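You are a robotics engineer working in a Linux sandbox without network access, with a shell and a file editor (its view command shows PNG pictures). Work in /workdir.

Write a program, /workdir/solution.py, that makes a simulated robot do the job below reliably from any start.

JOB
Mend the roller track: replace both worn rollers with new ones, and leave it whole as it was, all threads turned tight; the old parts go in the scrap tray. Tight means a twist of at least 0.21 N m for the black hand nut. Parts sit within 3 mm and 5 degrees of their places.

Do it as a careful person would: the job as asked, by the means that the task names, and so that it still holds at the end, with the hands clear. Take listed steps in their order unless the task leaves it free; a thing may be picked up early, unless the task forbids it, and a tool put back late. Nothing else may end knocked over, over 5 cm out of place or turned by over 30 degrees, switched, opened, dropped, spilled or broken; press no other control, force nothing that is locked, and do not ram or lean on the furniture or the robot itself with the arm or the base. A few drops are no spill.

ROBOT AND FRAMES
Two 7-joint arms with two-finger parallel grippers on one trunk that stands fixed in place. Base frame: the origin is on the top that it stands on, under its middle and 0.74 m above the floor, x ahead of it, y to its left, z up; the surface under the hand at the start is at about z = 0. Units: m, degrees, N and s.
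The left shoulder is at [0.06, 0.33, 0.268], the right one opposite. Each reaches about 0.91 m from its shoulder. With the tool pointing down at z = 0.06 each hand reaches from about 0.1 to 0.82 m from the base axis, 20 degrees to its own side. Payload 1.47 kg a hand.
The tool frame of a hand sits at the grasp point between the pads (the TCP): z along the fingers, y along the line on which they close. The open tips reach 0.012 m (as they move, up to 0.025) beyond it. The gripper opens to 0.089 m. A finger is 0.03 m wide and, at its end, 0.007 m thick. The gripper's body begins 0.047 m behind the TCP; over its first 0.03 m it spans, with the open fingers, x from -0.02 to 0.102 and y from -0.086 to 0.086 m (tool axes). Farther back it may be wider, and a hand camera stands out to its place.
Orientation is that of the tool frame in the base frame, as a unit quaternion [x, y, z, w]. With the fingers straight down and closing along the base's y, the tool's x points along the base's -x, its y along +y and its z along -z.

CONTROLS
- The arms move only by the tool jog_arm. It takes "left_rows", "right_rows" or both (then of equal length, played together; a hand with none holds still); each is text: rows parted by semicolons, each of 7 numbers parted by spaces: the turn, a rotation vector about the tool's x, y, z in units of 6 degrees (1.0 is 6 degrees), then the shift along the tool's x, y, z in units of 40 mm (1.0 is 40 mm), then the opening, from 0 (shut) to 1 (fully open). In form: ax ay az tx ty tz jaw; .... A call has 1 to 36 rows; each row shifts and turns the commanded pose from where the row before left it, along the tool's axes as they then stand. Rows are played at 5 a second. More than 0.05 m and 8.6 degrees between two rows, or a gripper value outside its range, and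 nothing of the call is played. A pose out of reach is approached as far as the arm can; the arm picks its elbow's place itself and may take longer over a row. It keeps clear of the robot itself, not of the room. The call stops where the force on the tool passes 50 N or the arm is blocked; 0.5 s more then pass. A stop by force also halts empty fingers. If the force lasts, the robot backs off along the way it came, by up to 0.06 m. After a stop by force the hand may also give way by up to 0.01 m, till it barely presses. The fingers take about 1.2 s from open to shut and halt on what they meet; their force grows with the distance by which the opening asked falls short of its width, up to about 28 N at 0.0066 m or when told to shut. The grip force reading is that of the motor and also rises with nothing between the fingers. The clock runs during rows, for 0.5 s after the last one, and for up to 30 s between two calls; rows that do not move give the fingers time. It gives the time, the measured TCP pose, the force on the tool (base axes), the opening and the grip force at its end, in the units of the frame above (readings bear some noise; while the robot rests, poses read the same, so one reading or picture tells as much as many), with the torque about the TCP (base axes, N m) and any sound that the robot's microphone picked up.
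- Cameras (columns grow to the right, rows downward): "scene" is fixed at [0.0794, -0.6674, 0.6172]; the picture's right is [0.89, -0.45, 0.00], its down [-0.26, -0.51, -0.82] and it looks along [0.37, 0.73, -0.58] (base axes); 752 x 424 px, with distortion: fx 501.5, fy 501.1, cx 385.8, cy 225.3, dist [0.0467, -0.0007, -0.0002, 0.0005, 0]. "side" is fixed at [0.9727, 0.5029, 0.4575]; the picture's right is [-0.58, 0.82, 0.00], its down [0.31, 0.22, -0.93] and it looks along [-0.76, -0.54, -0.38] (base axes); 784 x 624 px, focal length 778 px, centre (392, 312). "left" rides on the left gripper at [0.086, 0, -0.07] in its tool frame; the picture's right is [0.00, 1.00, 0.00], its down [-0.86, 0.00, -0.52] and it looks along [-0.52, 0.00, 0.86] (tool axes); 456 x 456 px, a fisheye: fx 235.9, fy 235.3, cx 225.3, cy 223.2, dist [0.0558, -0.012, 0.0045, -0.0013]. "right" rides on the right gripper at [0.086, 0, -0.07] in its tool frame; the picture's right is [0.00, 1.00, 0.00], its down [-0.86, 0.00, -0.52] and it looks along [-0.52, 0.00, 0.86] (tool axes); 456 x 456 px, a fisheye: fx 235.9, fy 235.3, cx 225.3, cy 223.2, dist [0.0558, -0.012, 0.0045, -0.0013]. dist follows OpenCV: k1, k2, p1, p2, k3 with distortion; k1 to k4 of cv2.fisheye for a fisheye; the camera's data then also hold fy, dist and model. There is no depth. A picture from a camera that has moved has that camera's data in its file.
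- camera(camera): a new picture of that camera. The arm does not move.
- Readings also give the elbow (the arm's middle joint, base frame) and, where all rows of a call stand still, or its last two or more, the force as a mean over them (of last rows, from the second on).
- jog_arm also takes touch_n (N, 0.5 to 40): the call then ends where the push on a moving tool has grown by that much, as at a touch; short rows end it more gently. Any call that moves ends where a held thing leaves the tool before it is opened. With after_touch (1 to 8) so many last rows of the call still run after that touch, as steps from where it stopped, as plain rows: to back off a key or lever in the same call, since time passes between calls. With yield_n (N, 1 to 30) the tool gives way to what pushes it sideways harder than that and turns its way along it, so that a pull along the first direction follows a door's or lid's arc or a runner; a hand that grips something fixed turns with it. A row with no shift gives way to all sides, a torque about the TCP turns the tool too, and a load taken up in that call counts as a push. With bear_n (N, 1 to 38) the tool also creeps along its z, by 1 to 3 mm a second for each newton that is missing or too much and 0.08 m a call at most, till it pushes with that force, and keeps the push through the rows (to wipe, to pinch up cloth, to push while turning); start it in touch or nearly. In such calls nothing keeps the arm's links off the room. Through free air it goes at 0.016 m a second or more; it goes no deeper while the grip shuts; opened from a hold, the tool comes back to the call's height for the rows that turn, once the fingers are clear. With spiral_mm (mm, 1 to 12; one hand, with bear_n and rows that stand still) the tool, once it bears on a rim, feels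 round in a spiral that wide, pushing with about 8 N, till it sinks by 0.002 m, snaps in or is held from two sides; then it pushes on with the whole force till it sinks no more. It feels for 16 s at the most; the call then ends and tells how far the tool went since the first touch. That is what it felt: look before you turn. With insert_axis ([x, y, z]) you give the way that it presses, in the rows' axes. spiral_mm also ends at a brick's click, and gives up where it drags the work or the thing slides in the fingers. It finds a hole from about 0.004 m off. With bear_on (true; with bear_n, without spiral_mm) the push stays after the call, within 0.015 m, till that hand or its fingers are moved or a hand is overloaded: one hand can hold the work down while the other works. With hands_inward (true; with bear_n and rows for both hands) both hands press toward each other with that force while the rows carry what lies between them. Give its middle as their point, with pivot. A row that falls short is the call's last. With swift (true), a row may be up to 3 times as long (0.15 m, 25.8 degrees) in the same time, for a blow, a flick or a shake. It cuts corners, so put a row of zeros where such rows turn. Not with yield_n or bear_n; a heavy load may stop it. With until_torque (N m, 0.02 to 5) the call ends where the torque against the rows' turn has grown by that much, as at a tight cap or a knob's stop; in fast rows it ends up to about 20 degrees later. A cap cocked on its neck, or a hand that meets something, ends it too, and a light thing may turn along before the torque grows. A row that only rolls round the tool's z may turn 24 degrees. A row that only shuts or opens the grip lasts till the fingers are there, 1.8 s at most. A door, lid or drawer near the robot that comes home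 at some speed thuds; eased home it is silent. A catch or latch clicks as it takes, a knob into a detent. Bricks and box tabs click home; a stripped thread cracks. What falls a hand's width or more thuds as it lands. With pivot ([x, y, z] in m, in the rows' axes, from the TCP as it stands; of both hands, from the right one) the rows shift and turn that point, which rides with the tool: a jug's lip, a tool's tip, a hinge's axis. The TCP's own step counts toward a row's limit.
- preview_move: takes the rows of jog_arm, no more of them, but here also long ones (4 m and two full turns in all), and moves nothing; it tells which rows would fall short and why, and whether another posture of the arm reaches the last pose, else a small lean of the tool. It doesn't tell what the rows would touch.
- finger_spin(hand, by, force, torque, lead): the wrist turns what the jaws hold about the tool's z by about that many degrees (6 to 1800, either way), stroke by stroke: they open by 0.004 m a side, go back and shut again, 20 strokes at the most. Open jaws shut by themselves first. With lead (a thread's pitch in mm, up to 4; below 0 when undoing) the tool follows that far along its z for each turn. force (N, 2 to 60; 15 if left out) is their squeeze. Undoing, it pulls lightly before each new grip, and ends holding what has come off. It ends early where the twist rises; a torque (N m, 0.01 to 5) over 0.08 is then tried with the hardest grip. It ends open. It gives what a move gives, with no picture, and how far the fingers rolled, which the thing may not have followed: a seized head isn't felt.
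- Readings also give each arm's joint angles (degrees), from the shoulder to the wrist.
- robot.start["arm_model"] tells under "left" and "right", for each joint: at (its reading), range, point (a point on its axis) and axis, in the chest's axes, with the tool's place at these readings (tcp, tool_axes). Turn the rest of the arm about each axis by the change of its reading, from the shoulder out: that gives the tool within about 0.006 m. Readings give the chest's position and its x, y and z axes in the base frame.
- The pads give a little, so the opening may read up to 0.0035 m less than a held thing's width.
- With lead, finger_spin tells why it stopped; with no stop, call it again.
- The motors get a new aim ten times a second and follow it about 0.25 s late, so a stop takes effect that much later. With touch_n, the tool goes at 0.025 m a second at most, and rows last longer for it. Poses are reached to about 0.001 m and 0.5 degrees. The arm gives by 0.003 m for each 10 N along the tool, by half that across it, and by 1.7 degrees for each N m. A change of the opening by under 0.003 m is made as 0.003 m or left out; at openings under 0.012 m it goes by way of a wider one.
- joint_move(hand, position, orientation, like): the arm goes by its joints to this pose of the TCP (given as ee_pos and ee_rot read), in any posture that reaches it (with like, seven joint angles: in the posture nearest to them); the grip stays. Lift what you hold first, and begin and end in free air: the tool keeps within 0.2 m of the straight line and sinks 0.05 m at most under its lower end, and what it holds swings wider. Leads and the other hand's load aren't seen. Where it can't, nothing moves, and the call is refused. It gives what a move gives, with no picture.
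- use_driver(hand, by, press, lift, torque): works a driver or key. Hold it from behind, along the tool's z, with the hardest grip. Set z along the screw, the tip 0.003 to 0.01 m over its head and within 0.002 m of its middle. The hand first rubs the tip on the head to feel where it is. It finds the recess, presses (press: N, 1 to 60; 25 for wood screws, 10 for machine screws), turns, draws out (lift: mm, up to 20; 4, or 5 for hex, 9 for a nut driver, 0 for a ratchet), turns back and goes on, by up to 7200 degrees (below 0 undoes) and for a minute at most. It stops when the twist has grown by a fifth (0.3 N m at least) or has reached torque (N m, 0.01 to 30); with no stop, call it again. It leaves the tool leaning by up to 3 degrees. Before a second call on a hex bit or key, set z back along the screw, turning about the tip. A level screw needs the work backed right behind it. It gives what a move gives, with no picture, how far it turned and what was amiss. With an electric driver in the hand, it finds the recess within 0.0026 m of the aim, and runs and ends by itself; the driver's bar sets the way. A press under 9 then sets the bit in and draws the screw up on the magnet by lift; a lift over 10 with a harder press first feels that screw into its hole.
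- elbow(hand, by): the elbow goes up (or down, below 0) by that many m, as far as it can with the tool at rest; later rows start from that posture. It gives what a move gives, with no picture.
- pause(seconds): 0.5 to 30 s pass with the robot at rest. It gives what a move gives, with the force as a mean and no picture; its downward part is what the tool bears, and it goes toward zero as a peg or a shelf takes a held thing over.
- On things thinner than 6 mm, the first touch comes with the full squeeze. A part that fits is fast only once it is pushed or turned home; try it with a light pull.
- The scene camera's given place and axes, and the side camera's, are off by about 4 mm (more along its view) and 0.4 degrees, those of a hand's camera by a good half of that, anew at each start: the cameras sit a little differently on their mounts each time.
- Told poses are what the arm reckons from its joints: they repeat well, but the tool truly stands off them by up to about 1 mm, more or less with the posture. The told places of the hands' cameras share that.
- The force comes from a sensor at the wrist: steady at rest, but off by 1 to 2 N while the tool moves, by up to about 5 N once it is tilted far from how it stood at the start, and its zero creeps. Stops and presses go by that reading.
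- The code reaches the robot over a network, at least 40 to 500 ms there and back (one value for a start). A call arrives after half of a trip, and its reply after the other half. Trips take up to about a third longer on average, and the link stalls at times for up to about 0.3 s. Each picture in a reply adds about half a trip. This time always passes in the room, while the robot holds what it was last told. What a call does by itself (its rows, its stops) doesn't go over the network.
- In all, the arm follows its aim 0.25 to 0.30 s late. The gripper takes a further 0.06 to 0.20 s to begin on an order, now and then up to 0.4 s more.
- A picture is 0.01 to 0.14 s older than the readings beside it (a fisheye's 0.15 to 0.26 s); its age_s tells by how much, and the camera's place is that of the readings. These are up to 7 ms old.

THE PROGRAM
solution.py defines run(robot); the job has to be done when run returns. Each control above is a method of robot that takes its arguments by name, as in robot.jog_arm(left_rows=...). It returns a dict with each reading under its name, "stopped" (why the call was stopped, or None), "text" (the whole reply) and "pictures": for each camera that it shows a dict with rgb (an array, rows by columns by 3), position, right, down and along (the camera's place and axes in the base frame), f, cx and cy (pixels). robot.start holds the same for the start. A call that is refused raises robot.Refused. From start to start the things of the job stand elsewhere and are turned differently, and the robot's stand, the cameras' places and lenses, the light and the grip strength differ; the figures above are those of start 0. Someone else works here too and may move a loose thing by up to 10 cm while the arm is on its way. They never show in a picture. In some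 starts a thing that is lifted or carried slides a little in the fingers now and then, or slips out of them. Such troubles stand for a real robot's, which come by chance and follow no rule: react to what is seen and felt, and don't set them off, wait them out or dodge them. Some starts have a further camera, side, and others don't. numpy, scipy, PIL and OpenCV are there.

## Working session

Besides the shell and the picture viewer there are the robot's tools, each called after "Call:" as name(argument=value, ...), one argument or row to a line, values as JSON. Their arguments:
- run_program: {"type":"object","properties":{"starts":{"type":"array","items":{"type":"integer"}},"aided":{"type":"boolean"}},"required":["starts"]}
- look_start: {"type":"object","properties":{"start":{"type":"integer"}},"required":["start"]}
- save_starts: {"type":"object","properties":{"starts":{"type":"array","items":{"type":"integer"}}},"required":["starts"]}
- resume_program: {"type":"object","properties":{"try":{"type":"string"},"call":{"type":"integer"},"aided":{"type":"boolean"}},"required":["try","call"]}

Start 0 reads:
time_s: 0.0
left_ee_pos: [0.3845, 0.2581, 0.3804]
left_ee_rot: [-0.002, 1.0, -0.001, 0.0]
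left_force: [0.0, 0.0, 0.0]
left_moment: [0.0, 0.0, 0.0]
left_gripper_width: 0.0888
left_gripper_force: 0.0
left_joint angles: [84.4, -46.4, -42.8, 115.4, -30.0, 100.5, -134.0]
left_elbow: [0.0771, 0.518, 0.498]
right_ee_pos: [0.4487, -0.1141, 0.2853]
right_ee_rot: [-0.001, 1.0, 0.002, 0.0]
right_force: [0.0, 0.0, 0.0]
right_moment: [0.0, 0.0, 0.0]
right_gripper_width: 0.0888
right_gripper_force: 0.0
right_joint angles: [35.7, -6.6, -6.3, 114.7, -0.6, 71.8, -150.6]
right_elbow: [0.0779, -0.3242, 0.565]
chest position: [-0.0001, 0.0001, 0.2679]
chest axes: [[1.0, -0.0002, 0.0], [0.0002, 1.0, 0.0], [0.0, 0.0, 1.0]]
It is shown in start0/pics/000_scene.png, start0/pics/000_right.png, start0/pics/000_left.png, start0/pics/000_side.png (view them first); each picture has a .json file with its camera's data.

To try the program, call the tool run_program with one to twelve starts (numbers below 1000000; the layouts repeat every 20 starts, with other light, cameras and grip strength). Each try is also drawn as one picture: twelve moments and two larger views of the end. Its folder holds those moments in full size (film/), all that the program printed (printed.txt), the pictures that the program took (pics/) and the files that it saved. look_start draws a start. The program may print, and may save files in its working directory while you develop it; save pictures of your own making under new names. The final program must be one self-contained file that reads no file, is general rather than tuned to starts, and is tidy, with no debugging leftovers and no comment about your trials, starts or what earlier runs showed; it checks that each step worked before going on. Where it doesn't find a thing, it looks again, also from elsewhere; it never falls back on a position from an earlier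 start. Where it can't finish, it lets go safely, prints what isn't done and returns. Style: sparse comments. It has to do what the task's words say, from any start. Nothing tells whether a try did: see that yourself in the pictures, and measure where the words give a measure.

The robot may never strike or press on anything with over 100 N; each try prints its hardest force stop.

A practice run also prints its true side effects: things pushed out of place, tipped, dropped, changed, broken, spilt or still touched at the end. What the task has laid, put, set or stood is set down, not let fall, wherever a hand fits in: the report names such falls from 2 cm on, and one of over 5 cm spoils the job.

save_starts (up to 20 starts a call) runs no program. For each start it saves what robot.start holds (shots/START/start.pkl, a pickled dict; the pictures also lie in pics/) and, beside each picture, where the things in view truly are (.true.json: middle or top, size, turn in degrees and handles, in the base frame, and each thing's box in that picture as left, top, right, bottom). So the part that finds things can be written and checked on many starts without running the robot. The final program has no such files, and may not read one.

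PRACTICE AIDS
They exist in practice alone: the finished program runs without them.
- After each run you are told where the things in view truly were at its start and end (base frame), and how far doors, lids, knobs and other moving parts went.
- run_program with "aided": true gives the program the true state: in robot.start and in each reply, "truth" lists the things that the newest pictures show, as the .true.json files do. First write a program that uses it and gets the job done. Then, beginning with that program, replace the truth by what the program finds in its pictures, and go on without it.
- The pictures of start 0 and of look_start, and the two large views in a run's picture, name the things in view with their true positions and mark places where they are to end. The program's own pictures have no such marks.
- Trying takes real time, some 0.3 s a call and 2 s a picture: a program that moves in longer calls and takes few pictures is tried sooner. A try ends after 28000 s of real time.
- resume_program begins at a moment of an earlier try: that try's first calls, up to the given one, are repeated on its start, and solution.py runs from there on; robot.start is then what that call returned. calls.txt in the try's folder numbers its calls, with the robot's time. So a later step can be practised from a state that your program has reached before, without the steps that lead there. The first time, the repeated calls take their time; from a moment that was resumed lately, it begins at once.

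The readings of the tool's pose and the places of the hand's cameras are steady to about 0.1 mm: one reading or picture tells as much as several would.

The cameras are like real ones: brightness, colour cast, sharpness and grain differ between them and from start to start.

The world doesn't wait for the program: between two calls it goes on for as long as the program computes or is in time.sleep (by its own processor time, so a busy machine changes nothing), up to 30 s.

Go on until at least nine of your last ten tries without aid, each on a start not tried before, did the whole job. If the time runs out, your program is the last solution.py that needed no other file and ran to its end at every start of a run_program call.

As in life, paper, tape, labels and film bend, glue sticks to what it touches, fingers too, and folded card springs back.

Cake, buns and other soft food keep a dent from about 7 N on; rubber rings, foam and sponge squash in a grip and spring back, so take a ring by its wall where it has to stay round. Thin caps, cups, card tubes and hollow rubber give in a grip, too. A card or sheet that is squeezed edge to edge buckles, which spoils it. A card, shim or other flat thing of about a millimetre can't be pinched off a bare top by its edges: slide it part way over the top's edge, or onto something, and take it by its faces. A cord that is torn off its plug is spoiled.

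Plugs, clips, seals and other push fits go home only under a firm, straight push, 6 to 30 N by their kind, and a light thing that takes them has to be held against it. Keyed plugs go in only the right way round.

```bash
cd /workdir; ls -laR . | head -50; for f in start0/pics/*.json; do echo $f; cat $f; echo; done; nproc; python3 --version
```

```text
.:
total 16
drwxr-xr-x  4 agent agent 4096 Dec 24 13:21 .
drwxr-xr-x 22 root  root  4096 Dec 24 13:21 ..
drwxr-xr-x  2 agent agent 4096 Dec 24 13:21 pics
drwxr-xr-x  3 agent agent 4096 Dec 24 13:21 start0

./pics:
total 8
drwxr-xr-x 2 agent agent 4096 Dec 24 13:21 .
drwxr-xr-x 4 agent agent 4096 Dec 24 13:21 ..

./start0:
total 12
drwxr-xr-x 3 agent agent 4096 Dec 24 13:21 .
drwxr-xr-x 4 agent agent 4096 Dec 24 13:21 ..
drwxr-xr-x 2 agent agent 4096 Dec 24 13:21 pics

./start0/pics:
total 1804
drwxr-xr-x 2 agent agent   4096 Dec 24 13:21 .
drwxr-xr-x 3 agent agent   4096 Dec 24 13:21 ..
-rw-r--r-- 1 agent agent    272 Jan  1  1970 000_left.json
-rw-r--r-- 1 agent agent 268968 Jan  1  1970 000_left.png
-rw-r--r-- 1 agent agent    267 Jan  1  1970 000_right.json
-rw-r--r-- 1 agent agent 282182 Jan  1  1970 000_right.png
-rw-r--r-- 1 agent agent    278 Jan  1  1970 000_scene.json
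-rw-r--r-- 1 agent agent 510686 Jan  1  1970 000_scene.png
-rw-r--r-- 1 agent agent    197 Jan  1  1970 000_side.json
-rw-r--r-- 1 agent agent 755557 Jan  1  1970 000_side.png
start0/pics/000_left.json
{"position": [0.2986, 0.2581, 0.4509], "right": [-0.0044, 1.0, -0.0021], "down": [0.8558, 0.0048, 0.5173], "along": [0.5173, 0.0005, -0.8558], "f": 235.9, "cx": 225.3, "cy": 223.2, "fy": 235.3, "dist": [0.0558, -0.012, 0.0045, -0.0013], "model": "fisheye", "age_s": 0.231}
start0/pics/000_right.json
{"position": [0.3628, -0.1141, 0.3552], "right": [-0.0023, 1.0, 0.0016], "down": [0.856, 0.0012, 0.517], "along": [0.517, 0.0025, -0.856], "f": 235.9, "cx": 225.3, "cy": 223.2, "fy": 235.3, "dist": [0.0558, -0.012, 0.0045, -0.0013], "model": "fisheye", "age_s": 0.26}
start0/pics/000_scene.json
{"position": [0.0794, -0.6674, 0.6172], "right": [0.8912, -0.4537, 0.0], "down": [-0.2619, -0.5144, -0.8166], "along": [0.3705, 0.7277, -0.5772], "f": 501.5, "cx": 385.8, "cy": 225.3, "fy": 501.1, "dist": [0.0467, -0.0007, -0.0002, 0.0005, 0], "model": "radial", "age_s": 0.111}
start0/pics/000_side.json
{"position": [0.9727, 0.5029, 0.4575], "right": [-0.5782, 0.8159, 0.0], "down": [0.3084, 0.2186, -0.9258], "along": [-0.7554, -0.5353, -0.378], "f": 778.0, "cx": 392.0, "cy": 312.0, "age_s": 0.111}
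2
Python 3.13.15
```

View /workdir/start0/pics/000_scene.png

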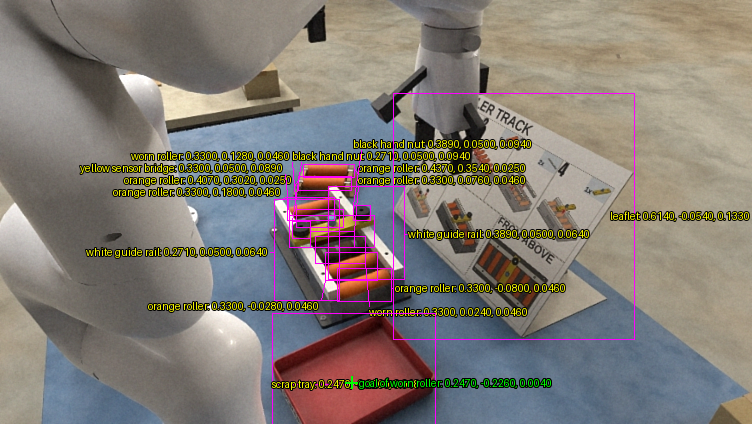

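View /workdir/start0/pics/000_right.png

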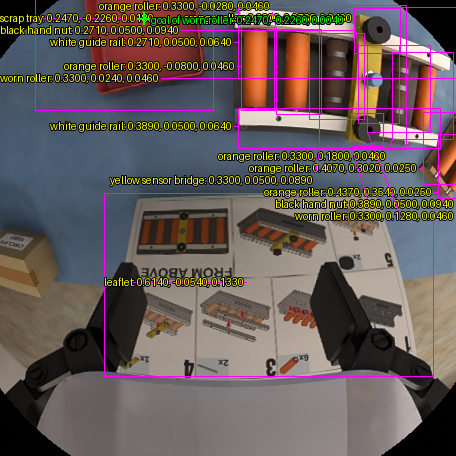

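View /workdir/start0/pics/000_left.png

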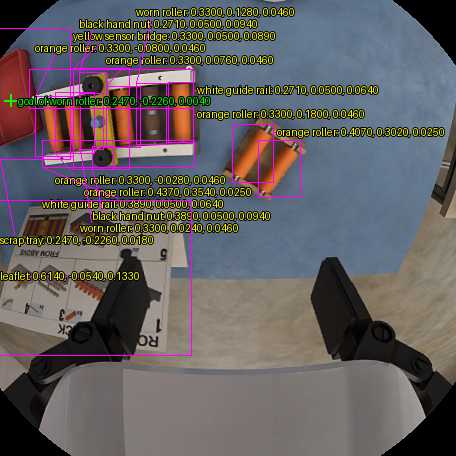

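View /workdir/start0/pics/000_side.png

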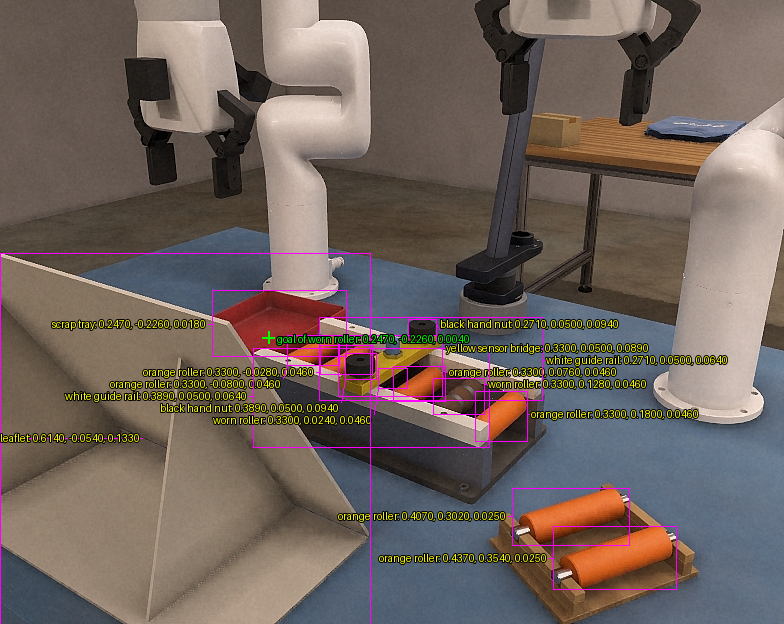

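Call:
save_starts(
  starts=[0,1,2,3,4,5,6,7,8,9,10,11,12,13,14,15,16,17,18,19],
)

```text
shots/0: start.pkl, pics/000_scene.true.json, pics/000_right.true.json, pics/000_left.true.json, pics/000_side.true.json
shots/1: start.pkl, pics/000_scene.true.json, pics/000_right.true.json, pics/000_left.true.json, pics/000_side.true.json
shots/2: start.pkl, pics/000_scene.true.json, pics/000_right.true.json, pics/000_left.true.json, pics/000_side.true.json
shots/3: start.pkl, pics/000_scene.true.json, pics/000_right.true.json, pics/000_left.true.json, pics/000_side.true.json
shots/4: start.pkl, pics/000_scene.true.json, pics/000_right.true.json, pics/000_left.true.json, pics/000_side.true.json
shots/5: start.pkl, pics/000_scene.true.json, pics/000_right.true.json, pics/000_left.true.json, pics/000_side.true.json
shots/6: start.pkl, pics/000_scene.true.json, pics/000_right.true.json, pics/000_left.true.json, pics/000_side.true.json
shots/7: start.pkl, pics/000_scene.true.json, pics/000_right.true.json, pics/000_left.true.json, pics/000_side.true.json
shots/8: start.pkl, pics/000_scene.true.json, pics/000_right.true.json, pics/000_left.true.json, pics/000_side.true.json
shots/9: start.pkl, pics/000_scene.true.json, pics/000_right.true.json, pics/000_left.true.json, pics/000_side.true.json
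shots/10: start.pkl, pics/000_scene.true.json, pics/000_right.true.json, pics/000_left.true.json, pics/000_side.true.json
shots/11: start.pkl, pics/000_scene.true.json, pics/000_right.true.json, pics/000_left.true.json, pics/000_side.true.json
shots/12: start.pkl, pics/000_scene.true.json, pics/000_right.true.json, pics/000_left.true.json, pics/000_side.true.json
shots/13: start.pkl, pics/000_scene.true.json, pics/000_right.true.json, pics/000_left.true.json, pics/000_side.true.json
shots/14: start.pkl, pics/000_scene.true.json, pics/000_right.true.json, pics/000_left.true.json, pics/000_side.true.json
shots/15: start.pkl, pics/000_scene.true.json, pics/000_right.true.json, pics/000_left.true.json, pics/000_side.true.json
shots/16: start.pkl, pics/000_scene.true.json, pics/000_right.true.json, pics/000_left.true.json, pics/000_side.true.json
shots/17: start.pkl, pics/000_scene.true.json, pics/000_right.true.json, pics/000_left.true.json, pics/000_side.true.json
shots/18: start.pkl, pics/000_scene.true.json, pics/000_right.true.json, pics/000_left.true.json, pics/000_side.true.json
shots/19: start.pkl, pics/000_scene.true.json, pics/000_right.true.json, pics/000_left.true.json, pics/000_side.true.json
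```

```bash
cd /workdir; ls shots/0 shots/0/pics; cat shots/0/pics/000_left.true.json; echo; python3 -c "
import pickle
d=pickle.load(open('shots/0/start.pkl','rb'))
for k,v in d.items():
    if k=='pictures':
        for c,p in v.items(): print(c,{a:(b if a!='rgb' else b.shape) for a,b in p.items()})
    else: print(k,v)
"
```

```text
shots/0:
pics
start.pkl

shots/0/pics:
000_left.json
000_left.png
000_left.true.json
000_right.json
000_right.png
000_right.true.json
000_scene.json
000_scene.png
000_scene.true.json
000_side.json
000_side.png
000_side.true.json
{"time_s": 0.0, "things": [{"name": "orange roller", "centre": [0.33, 0.18, 0.046], "size": [0.028, 0.028, 0.122], "yaw": -90.0, "tilt": 90, "foot_top_z": [0.032, 0.06], "box": [168, 82, 193, 142]}, {"name": "orange roller", "centre": [0.437, 0.354, 0.025], "size": [0.028, 0.028, 0.122], "yaw": -120.0, "tilt": 90, "foot_top_z": [0.011, 0.039], "box": [258, 140, 300, 197]}, {"name": "orange roller", "centre": [0.33, 0.076, 0.046], "size": [0.028, 0.028, 0.122], "yaw": -90.0, "tilt": 90, "foot_top_z": [0.032, 0.06], "box": [106, 86, 140, 147]}, {"name": "orange roller", "centre": [0.407, 0.302, 0.025], "size": [0.028, 0.028, 0.122], "yaw": -120.0, "tilt": 90, "foot_top_z": [0.011, 0.039], "box": [232, 124, 273, 182]}, {"name": "orange roller", "centre": [0.33, -0.028, 0.046], "size": [0.028, 0.028, 0.122], "yaw": -90.0, "tilt": 90, "foot_top_z": [0.032, 0.06], "box": [55, 92, 94, 153]}, {"name": "orange roller", "centre": [0.33, -0.08, 0.046], "size": [0.028, 0.028, 0.122], "yaw": -90.0, "tilt": 90, "foot_top_z": [0.032, 0.06], "box": [35, 96, 73, 156]}, {"name": "white guide rail", "centre": [0.271, 0.05, 0.064], "size": [0.3, 0.018, 0.018], "yaw": -90.0, "tilt": 0, "foot_top_z": [0.055, 0.073], "box": [29, 69, 193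, 108]}, {"name": "white guide rail", "centre": [0.389, 0.05, 0.064], "size": [0.3, 0.018, 0.018], "yaw": -90.0, "tilt": 0, "foot_top_z": [0.055, 0.073], "box": [42, 140, 194, 167]}, {"name": "yellow sensor bridge", "centre": [0.33, 0.05, 0.089], "size": [0.032, 0.156, 0.032], "yaw": -90.0, "tilt": 0, "foot_top_z": [0.073, 0.105], "box": [73, 68, 129, 169]}, {"name": "black hand nut", "centre": [0.271, 0.05, 0.094], "size": [0.032, 0.032, 0.018], "yaw": -90.0, "tilt": 0, "foot_top_z": [0.085, 0.103], "box": [79, 72, 106, 99]}, {"name": "black hand nut", "centre": [0.389, 0.05, 0.094], "size": [0.032, 0.032, 0.018], "yaw": -90.0, "tilt": 0, "foot_top_z": [0.085, 0.103], "box": [92, 146, 113, 169]}, {"name": "worn roller", "centre": [0.33, 0.128, 0.046], "size": [0.028, 0.028, 0.122], "yaw": -90.0, "tilt": 90, "foot_top_z": [0.032, 0.06], "box": [136, 83, 166, 144]}, {"name": "worn roller", "centre": [0.33, 0.024, 0.046], "size": [0.028, 0.028, 0.122], "yaw": -90.0, "tilt": 90, "foot_top_z": [0.032, 0.06], "box": [80, 93, 103, 149]}, {"name": "scrap", "top": [0.247, -0.226, 0.004], "size": [0.144, 0.184], "yaw": -85.0}, {"name": "leaflet", "centre": [0.614, -0.054, 0.133], "size": [0.42, 0.193, 0.265], "yaw": -88.0, "tilt": 0, "foot_top_z": [0.0, 0.265], "box": [-13, 200, 191, 355]}, {"name": "scrap tray", "centre": [0.247, -0.226, 0.018], "size": [0.15, 0.19, 0.035], "yaw": -85.0, "tilt": 0, "foot_top_z": [0.0, 0.035], "box": [-42, 28, 70, 159]}]}
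stopped None
text time_s: 0.0
left_ee_pos: [0.3845, 0.2581, 0.3804]
left_ee_rot: [-0.002, 1.0, -0.001, 0.0]
left_force: [0.0, 0.0, 0.0]
left_moment: [0.0, 0.0, 0.0]
left_gripper_width: 0.0888
left_gripper_force: 0.0
left_joint angles: [84.4, -46.4, -42.8, 115.4, -30.0, 100.5, -134.0]
left_elbow: [0.0771, 0.518, 0.498]
right_ee_pos: [0.4487, -0.1141, 0.2853]
right_ee_rot: [-0.001, 1.0, 0.002, 0.0]
right_force: [0.0, 0.0, 0.0]
right_moment: [0.0, 0.0, 0.0]
right_gripper_width: 0.0888
right_gripper_force: 0.0
right_joint angles: [35.7, -6.6, -6.3, 114.7, -0.6, 71.8, -150.6]
right_elbow: [0.0779, -0.3242, 0.565]
chest position: [-0.0001, 0.0001, 0.2679]
chest axes: [[1.0, -0.0002, 0.0], [0.0002, 1.0, 0.0], [0.0, 0.0, 1.0]]
time_s 0.0
left_ee_pos [0.3845, 0.2581, 0.3804]
left_ee_rot [-0.002, 1.0, -0.001, 0.0]
left_force [0.0, 0.0, 0.0]
left_moment [0.0, 0.0, 0.0]
left_gripper_width 0.0888
left_gripper_force 0.0
left_joint angles [84.4, -46.4, -42.8, 115.4, -30.0, 100.5, -134.0]
left_elbow [0.0771, 0.518, 0.498]
right_ee_pos [0.4487, -0.1141, 0.2853]
right_ee_rot [-0.001, 1.0, 0.002, 0.0]
right_force [0.0, 0.0, 0.0]
right_moment [0.0, 0.0, 0.0]
right_gripper_width 0.0888
right_gripper_force 0.0
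right_joint angles [35.7, -6.6, -6.3, 114.7, -0.6, 71.8, -150.6]
right_elbow [0.0779, -0.3242, 0.565]
chest position [-0.0001, 0.0001, 0.2679]
chest axes [[1.0, -0.0002, 0.0], [0.0002, 1.0, 0.0], [0.0, 0.0, 1.0]]
scene {'position': array([ 0.0794, -0.6674,  0.6172]), 'right': array([ 0.8912, -0.4537,  0.    ]), 'down': array([-0.2619, -0.5144, -0.8166]), 'along': array([ 0.3705,  0.7277, -0.5772]), 'f': 501.5, 'cx': 385.8, 'cy': 225.3, 'fy': 501.1, 'dist': array([ 0.0467, -0.0007, -0.0002,  0.0005,  0.    ]), 'model': 'radial', 'age_s': 0.111, 'rgb': (424, 752, 3)}
right {'position': array([ 0.3628, -0.1141,  0.3552]), 'right': array([-0.0023,  1.    ,  0.0016]), 'down': array([0.856 , 0.0012, 0.517 ]), 'along': array([ 0.517 ,  0.0025, -0.856 ]), 'f': 235.9, 'cx': 225.3, 'cy': 223.2, 'fy': 235.3, 'dist': array([ 0.0558, -0.012 ,  0.0045, -0.0013]), 'model': 'fisheye', 'age_s': 0.26, 'rgb': (456, 456, 3)}
left {'position': array([0.2986, 0.2581, 0.4509]), 'right': array([-0.0044,  1.    , -0.0021]), 'down': array([0.8558, 0.0048, 0.5173]), 'along': array([ 5.173e-01,  5.000e-04, -8.558e-01]), 'f': 235.9, 'cx': 225.3, 'cy': 223.2, 'fy': 235.3, 'dist': array([ 0.0558, -0.012 ,  0.0045, -0.0013]), 'model': 'fisheye', 'age_s': 0.231, 'rgb': (456, 456, 3)}
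side {'position': array([0.9727, 0.5029, 0.4575]), 'right': array([-0.5782,  0.8159,  0.    ]), 'down': array([ 0.3084,  0.2186, -0.9258]), 'along': array([-0.7554, -0.5353, -0.378 ]), 'f': 778.0, 'cx': 392.0, 'cy': 312.0, 'age_s': 0.111, 'rgb': (624, 784, 3)}
arm_model {'left': {'at': [84.35, -46.39, -42.77, 115.41, -29.99, 100.55, -134.02], 'range': [[-175.0, 175.0], [-116.0, 118.0], [-175.0, 175.0], [-3.0, 181.0], [-175.0, 175.0], [-95.0, 178.0], [-175.0, 175.0]], 'point': [[0.06, 0.33, 0.0], [0.06, 0.33, 0.0], [0.0391, 0.5411, 0.2021], [0.0772, 0.5182, 0.23], [0.3313, 0.313, 0.3591], [0.3313, 0.313, 0.3591], [0.3844, 0.2584, 0.2621]], 'axis': [[0.0, 0.0, -1.0], [0.9951, 0.0984, 0.0], [0.0712, -0.7205, -0.6898], [0.6844, 0.5384, -0.4917], [-0.686, 0.7039, -0.1841], [0.7162, 0.6979, -0.0003], [-0.0005, 0.001, 1.0]], 'slides': [False, False, False, False, False, False, False], 'tcp': [0.3845, 0.2583, 0.1123], 'tool_axes': [[-1.0, -0.0041, -0.0005], [-0.0041, 1.0, -0.001], [0.0005, -0.001, -1.0]]}, 'right': {'at': [35.66, -6.6, -6.32, 114.69, -0.62, 71.76, -150.56], 'range': [[-175.0, 175.0], [-116.0, 118.0], [-175.0, 175.0], [-3.0, 181.0], [-175.0, 175.0], [-95.0, 178.0], [-175.0, 175.0]], 'point': [[0.06, -0.33, 0.0], [0.06, -0.33, 0.0], [0.0326, -0.3496, 0.2911], [0.0781, -0.3241, 0.2971], [0.3826, -0.1522, 0.2641], [0.3826, -0.1522, 0.2641], [0.4487, -0.1144, 0.1673]], 'axis': [[0.0, 0.0, 1.0], [-0.583, 0.8125, 0.0], [-0.0934, -0.067, 0.9934], [-0.4906, 0.8713, 0.0126], [0.8261, 0.4697, -0.3113], [-0.4936, 0.8697, 0.0023], [0.0004, 0.0029, -1.0]], 'slides': [False, False, False, False, False, False, False], 'tcp': [0.4488, -0.114, 0.0175], 'tool_axes': [[-1.0, -0.0024, -0.0004], [-0.0024, 1.0, 0.0029], [0.0004, 0.0029, -1.0]]}}
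```

```bash
cd /workdir; mkdir -p my; python3 -c "
from PIL import Image
import numpy as np
for cam,cols in (('scene',3),('side',3),('left',4),('right',4)):
  for part in (0,1):
    ims=[Image.open(f'shots/{i}/pics/000_{cam}.png').convert('RGB') for i in range(part*10,part*10+10)]
    w,h=max(i.size[0] for i in ims),max(i.size[1] for i in ims)
    rows=(len(ims)+cols-1)//cols
    M=Image.new('RGB',(w*cols,h*rows))
    for k,im in enumerate(ims): M.paste(im,((k%cols)*w,(k//cols)*h))
    M.save(f'my/all_{cam}_{part}.png')
    print(cam,[i.size for i in ims])
"
```

```text
scene [(752, 424), (752, 424), (752, 424), (752, 424), (752, 424), (752, 424), (752, 424), (752, 424), (752, 424), (752, 424)]
scene [(752, 424), (752, 424), (752, 424), (752, 424), (752, 424), (752, 424), (752, 424), (752, 424), (752, 424), (752, 424)]
side [(784, 624), (784, 624), (784, 624), (784, 624), (784, 624), (784, 624), (784, 624), (784, 624), (784, 624), (784, 624)]
side [(784, 624), (784, 624), (784, 624), (784, 624), (784, 624), (784, 624), (784, 624), (784, 624), (784, 624), (784, 624)]
left [(456, 456), (456, 456), (456, 456), (456, 456), (456, 456), (456, 456), (456, 456), (456, 456), (456, 456), (456, 456)]
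left [(456, 456), (456, 456), (456, 456), (456, 456), (456, 456), (456, 456), (456, 456), (456, 456), (456, 456), (456, 456)]
right [(456, 456), (456, 456), (456, 456), (456, 456), (456, 456), (456, 456), (456, 456), (456, 456), (456, 456), (456, 456)]
right [(456, 456), (456, 456), (456, 456), (456, 456), (456, 456), (456, 456), (456, 456), (456, 456), (456, 456), (456, 456)]
```

View /workdir/my/all_scene_0.png

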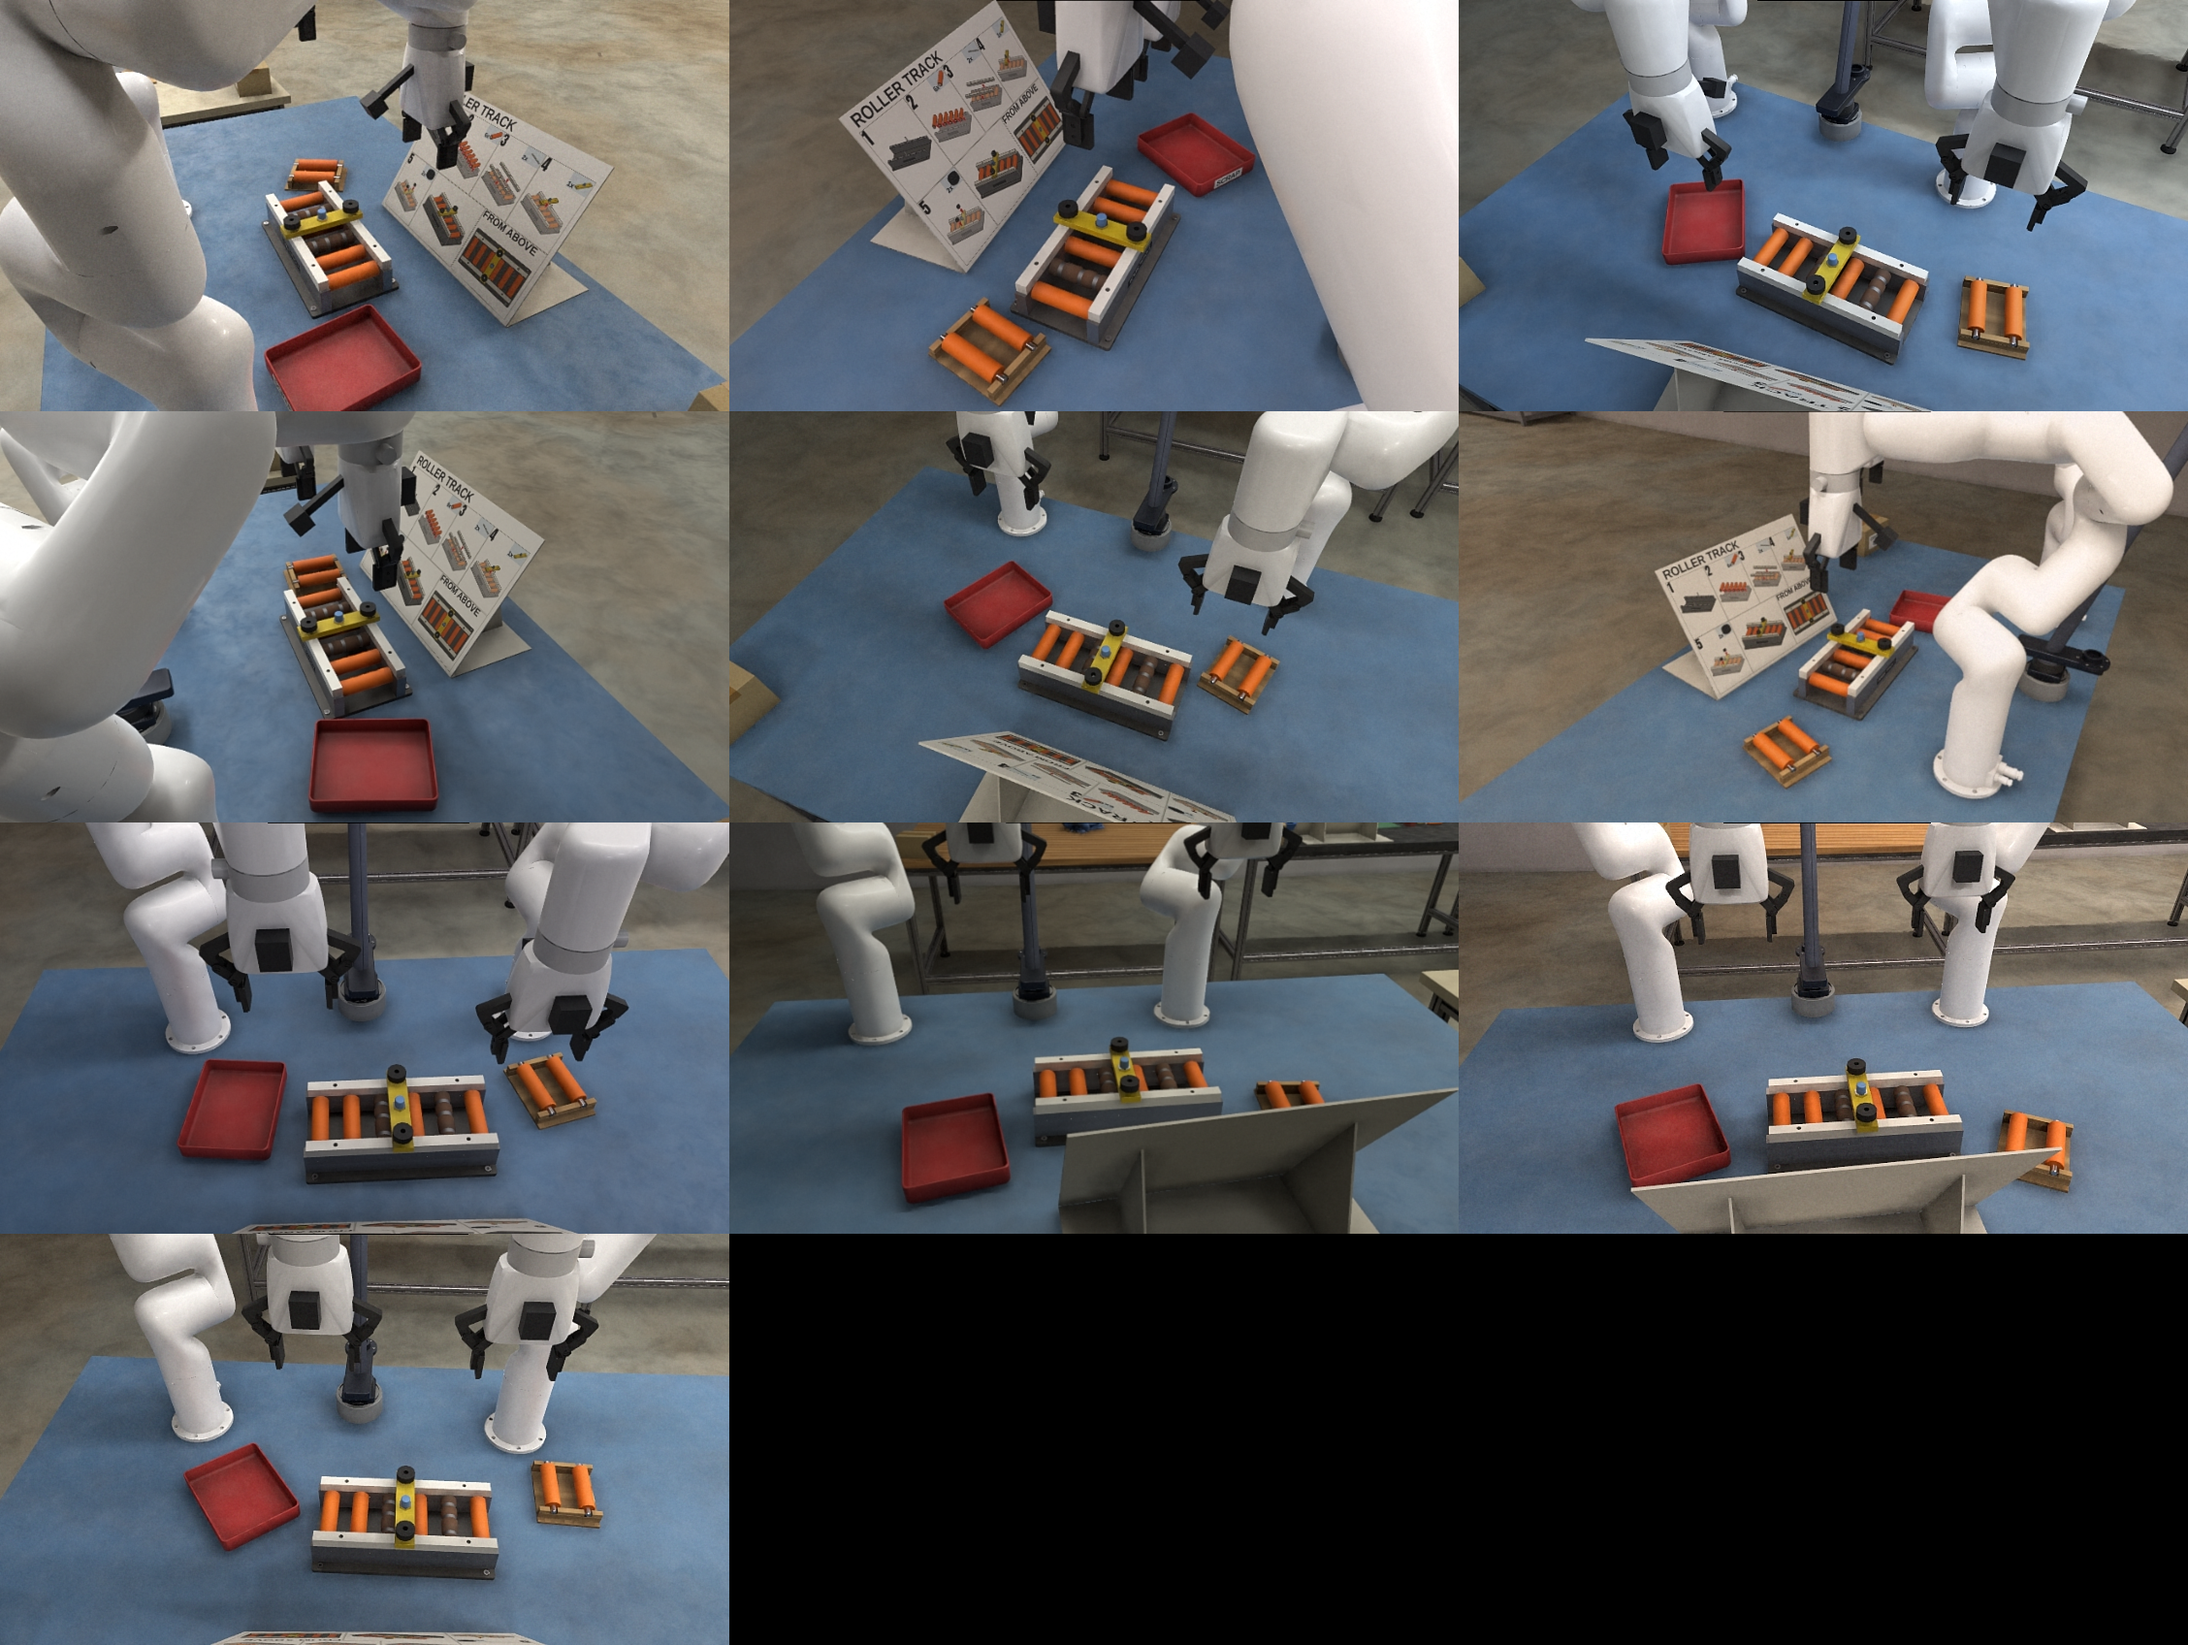

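View /workdir/my/all_left_0.png

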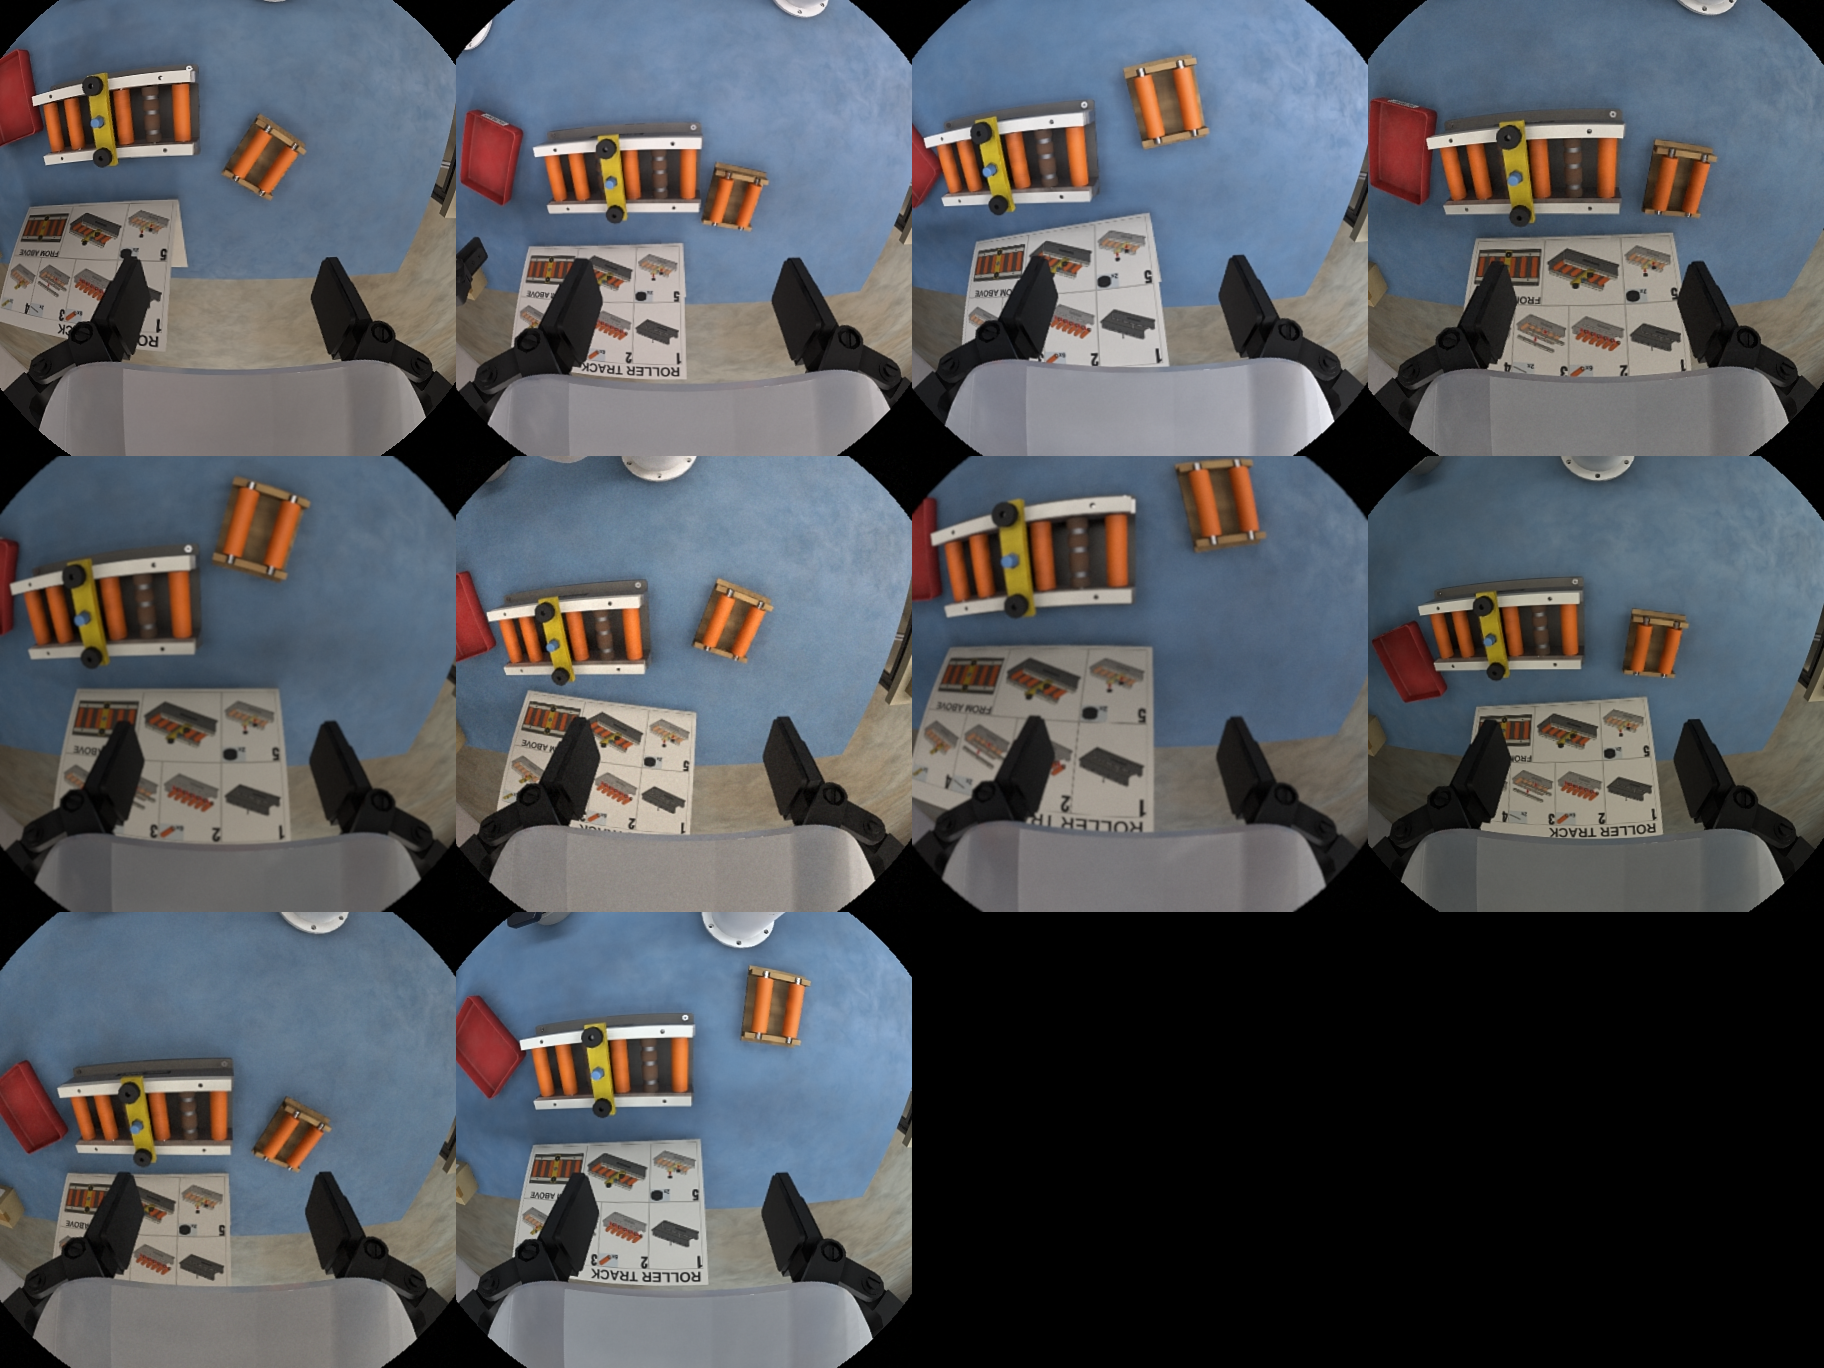

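```bash
cd /workdir; cat > truth.py <<'E'
import json,glob,pickle
def truth(i):
    T={}
    for f in glob.glob(f'shots/{i}/pics/*.true.json'):
        for t in json.load(open(f))['things']:
            T[(t['name'],tuple(t.get('centre',t.get('top'))))]=t
    return list(T.values())
if __name__=='__main__':
  for i in range(20):
    T=truth(i)
    d=pickle.load(open(f'shots/{i}/start.pkl','rb'))
    print('==',i,d['left_ee_pos'],d['right_ee_pos'],d['chest position'],[k for k in ('scene','side') if k in d], d['scene']['position'])
    s=''
    for n in ['yellow sensor bridge','scrap tray','leaflet','worn roller']:
        for t in T:
            if t['name']==n: s+=f" {n.split()[-1] if n!='worn roller' else 'worn'}{t['centre']}@{t['yaw']}"
    for t in T:
        if t['name']=='orange roller' and t['centre'][2]<0.04: s+=f" new{t['centre']}@{t['yaw']}"
    print(s, set(t['name'] for t in T)-{'yellow sensor bridge','scrap tray','leaflet','worn roller','orange roller','scrap','black hand nut','white guide rail'}, len(T), set(tuple(t['size']) for t in T if t['name'] in('white guide rail','yellow sensor bridge','worn roller','black hand nut','scrap tray')))
E
python3 truth.py
```

```text
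Traceback (most recent call last):
  File "/workdir/truth.py", line 12, in <module>
    print('==',i,d['left_ee_pos'],d['right_ee_pos'],d['chest position'],[k for k in ('scene','side') if k in d], d['scene']['position'])
                                                                                                                 ~^^^^^^^^^
KeyError: 'scene'
```

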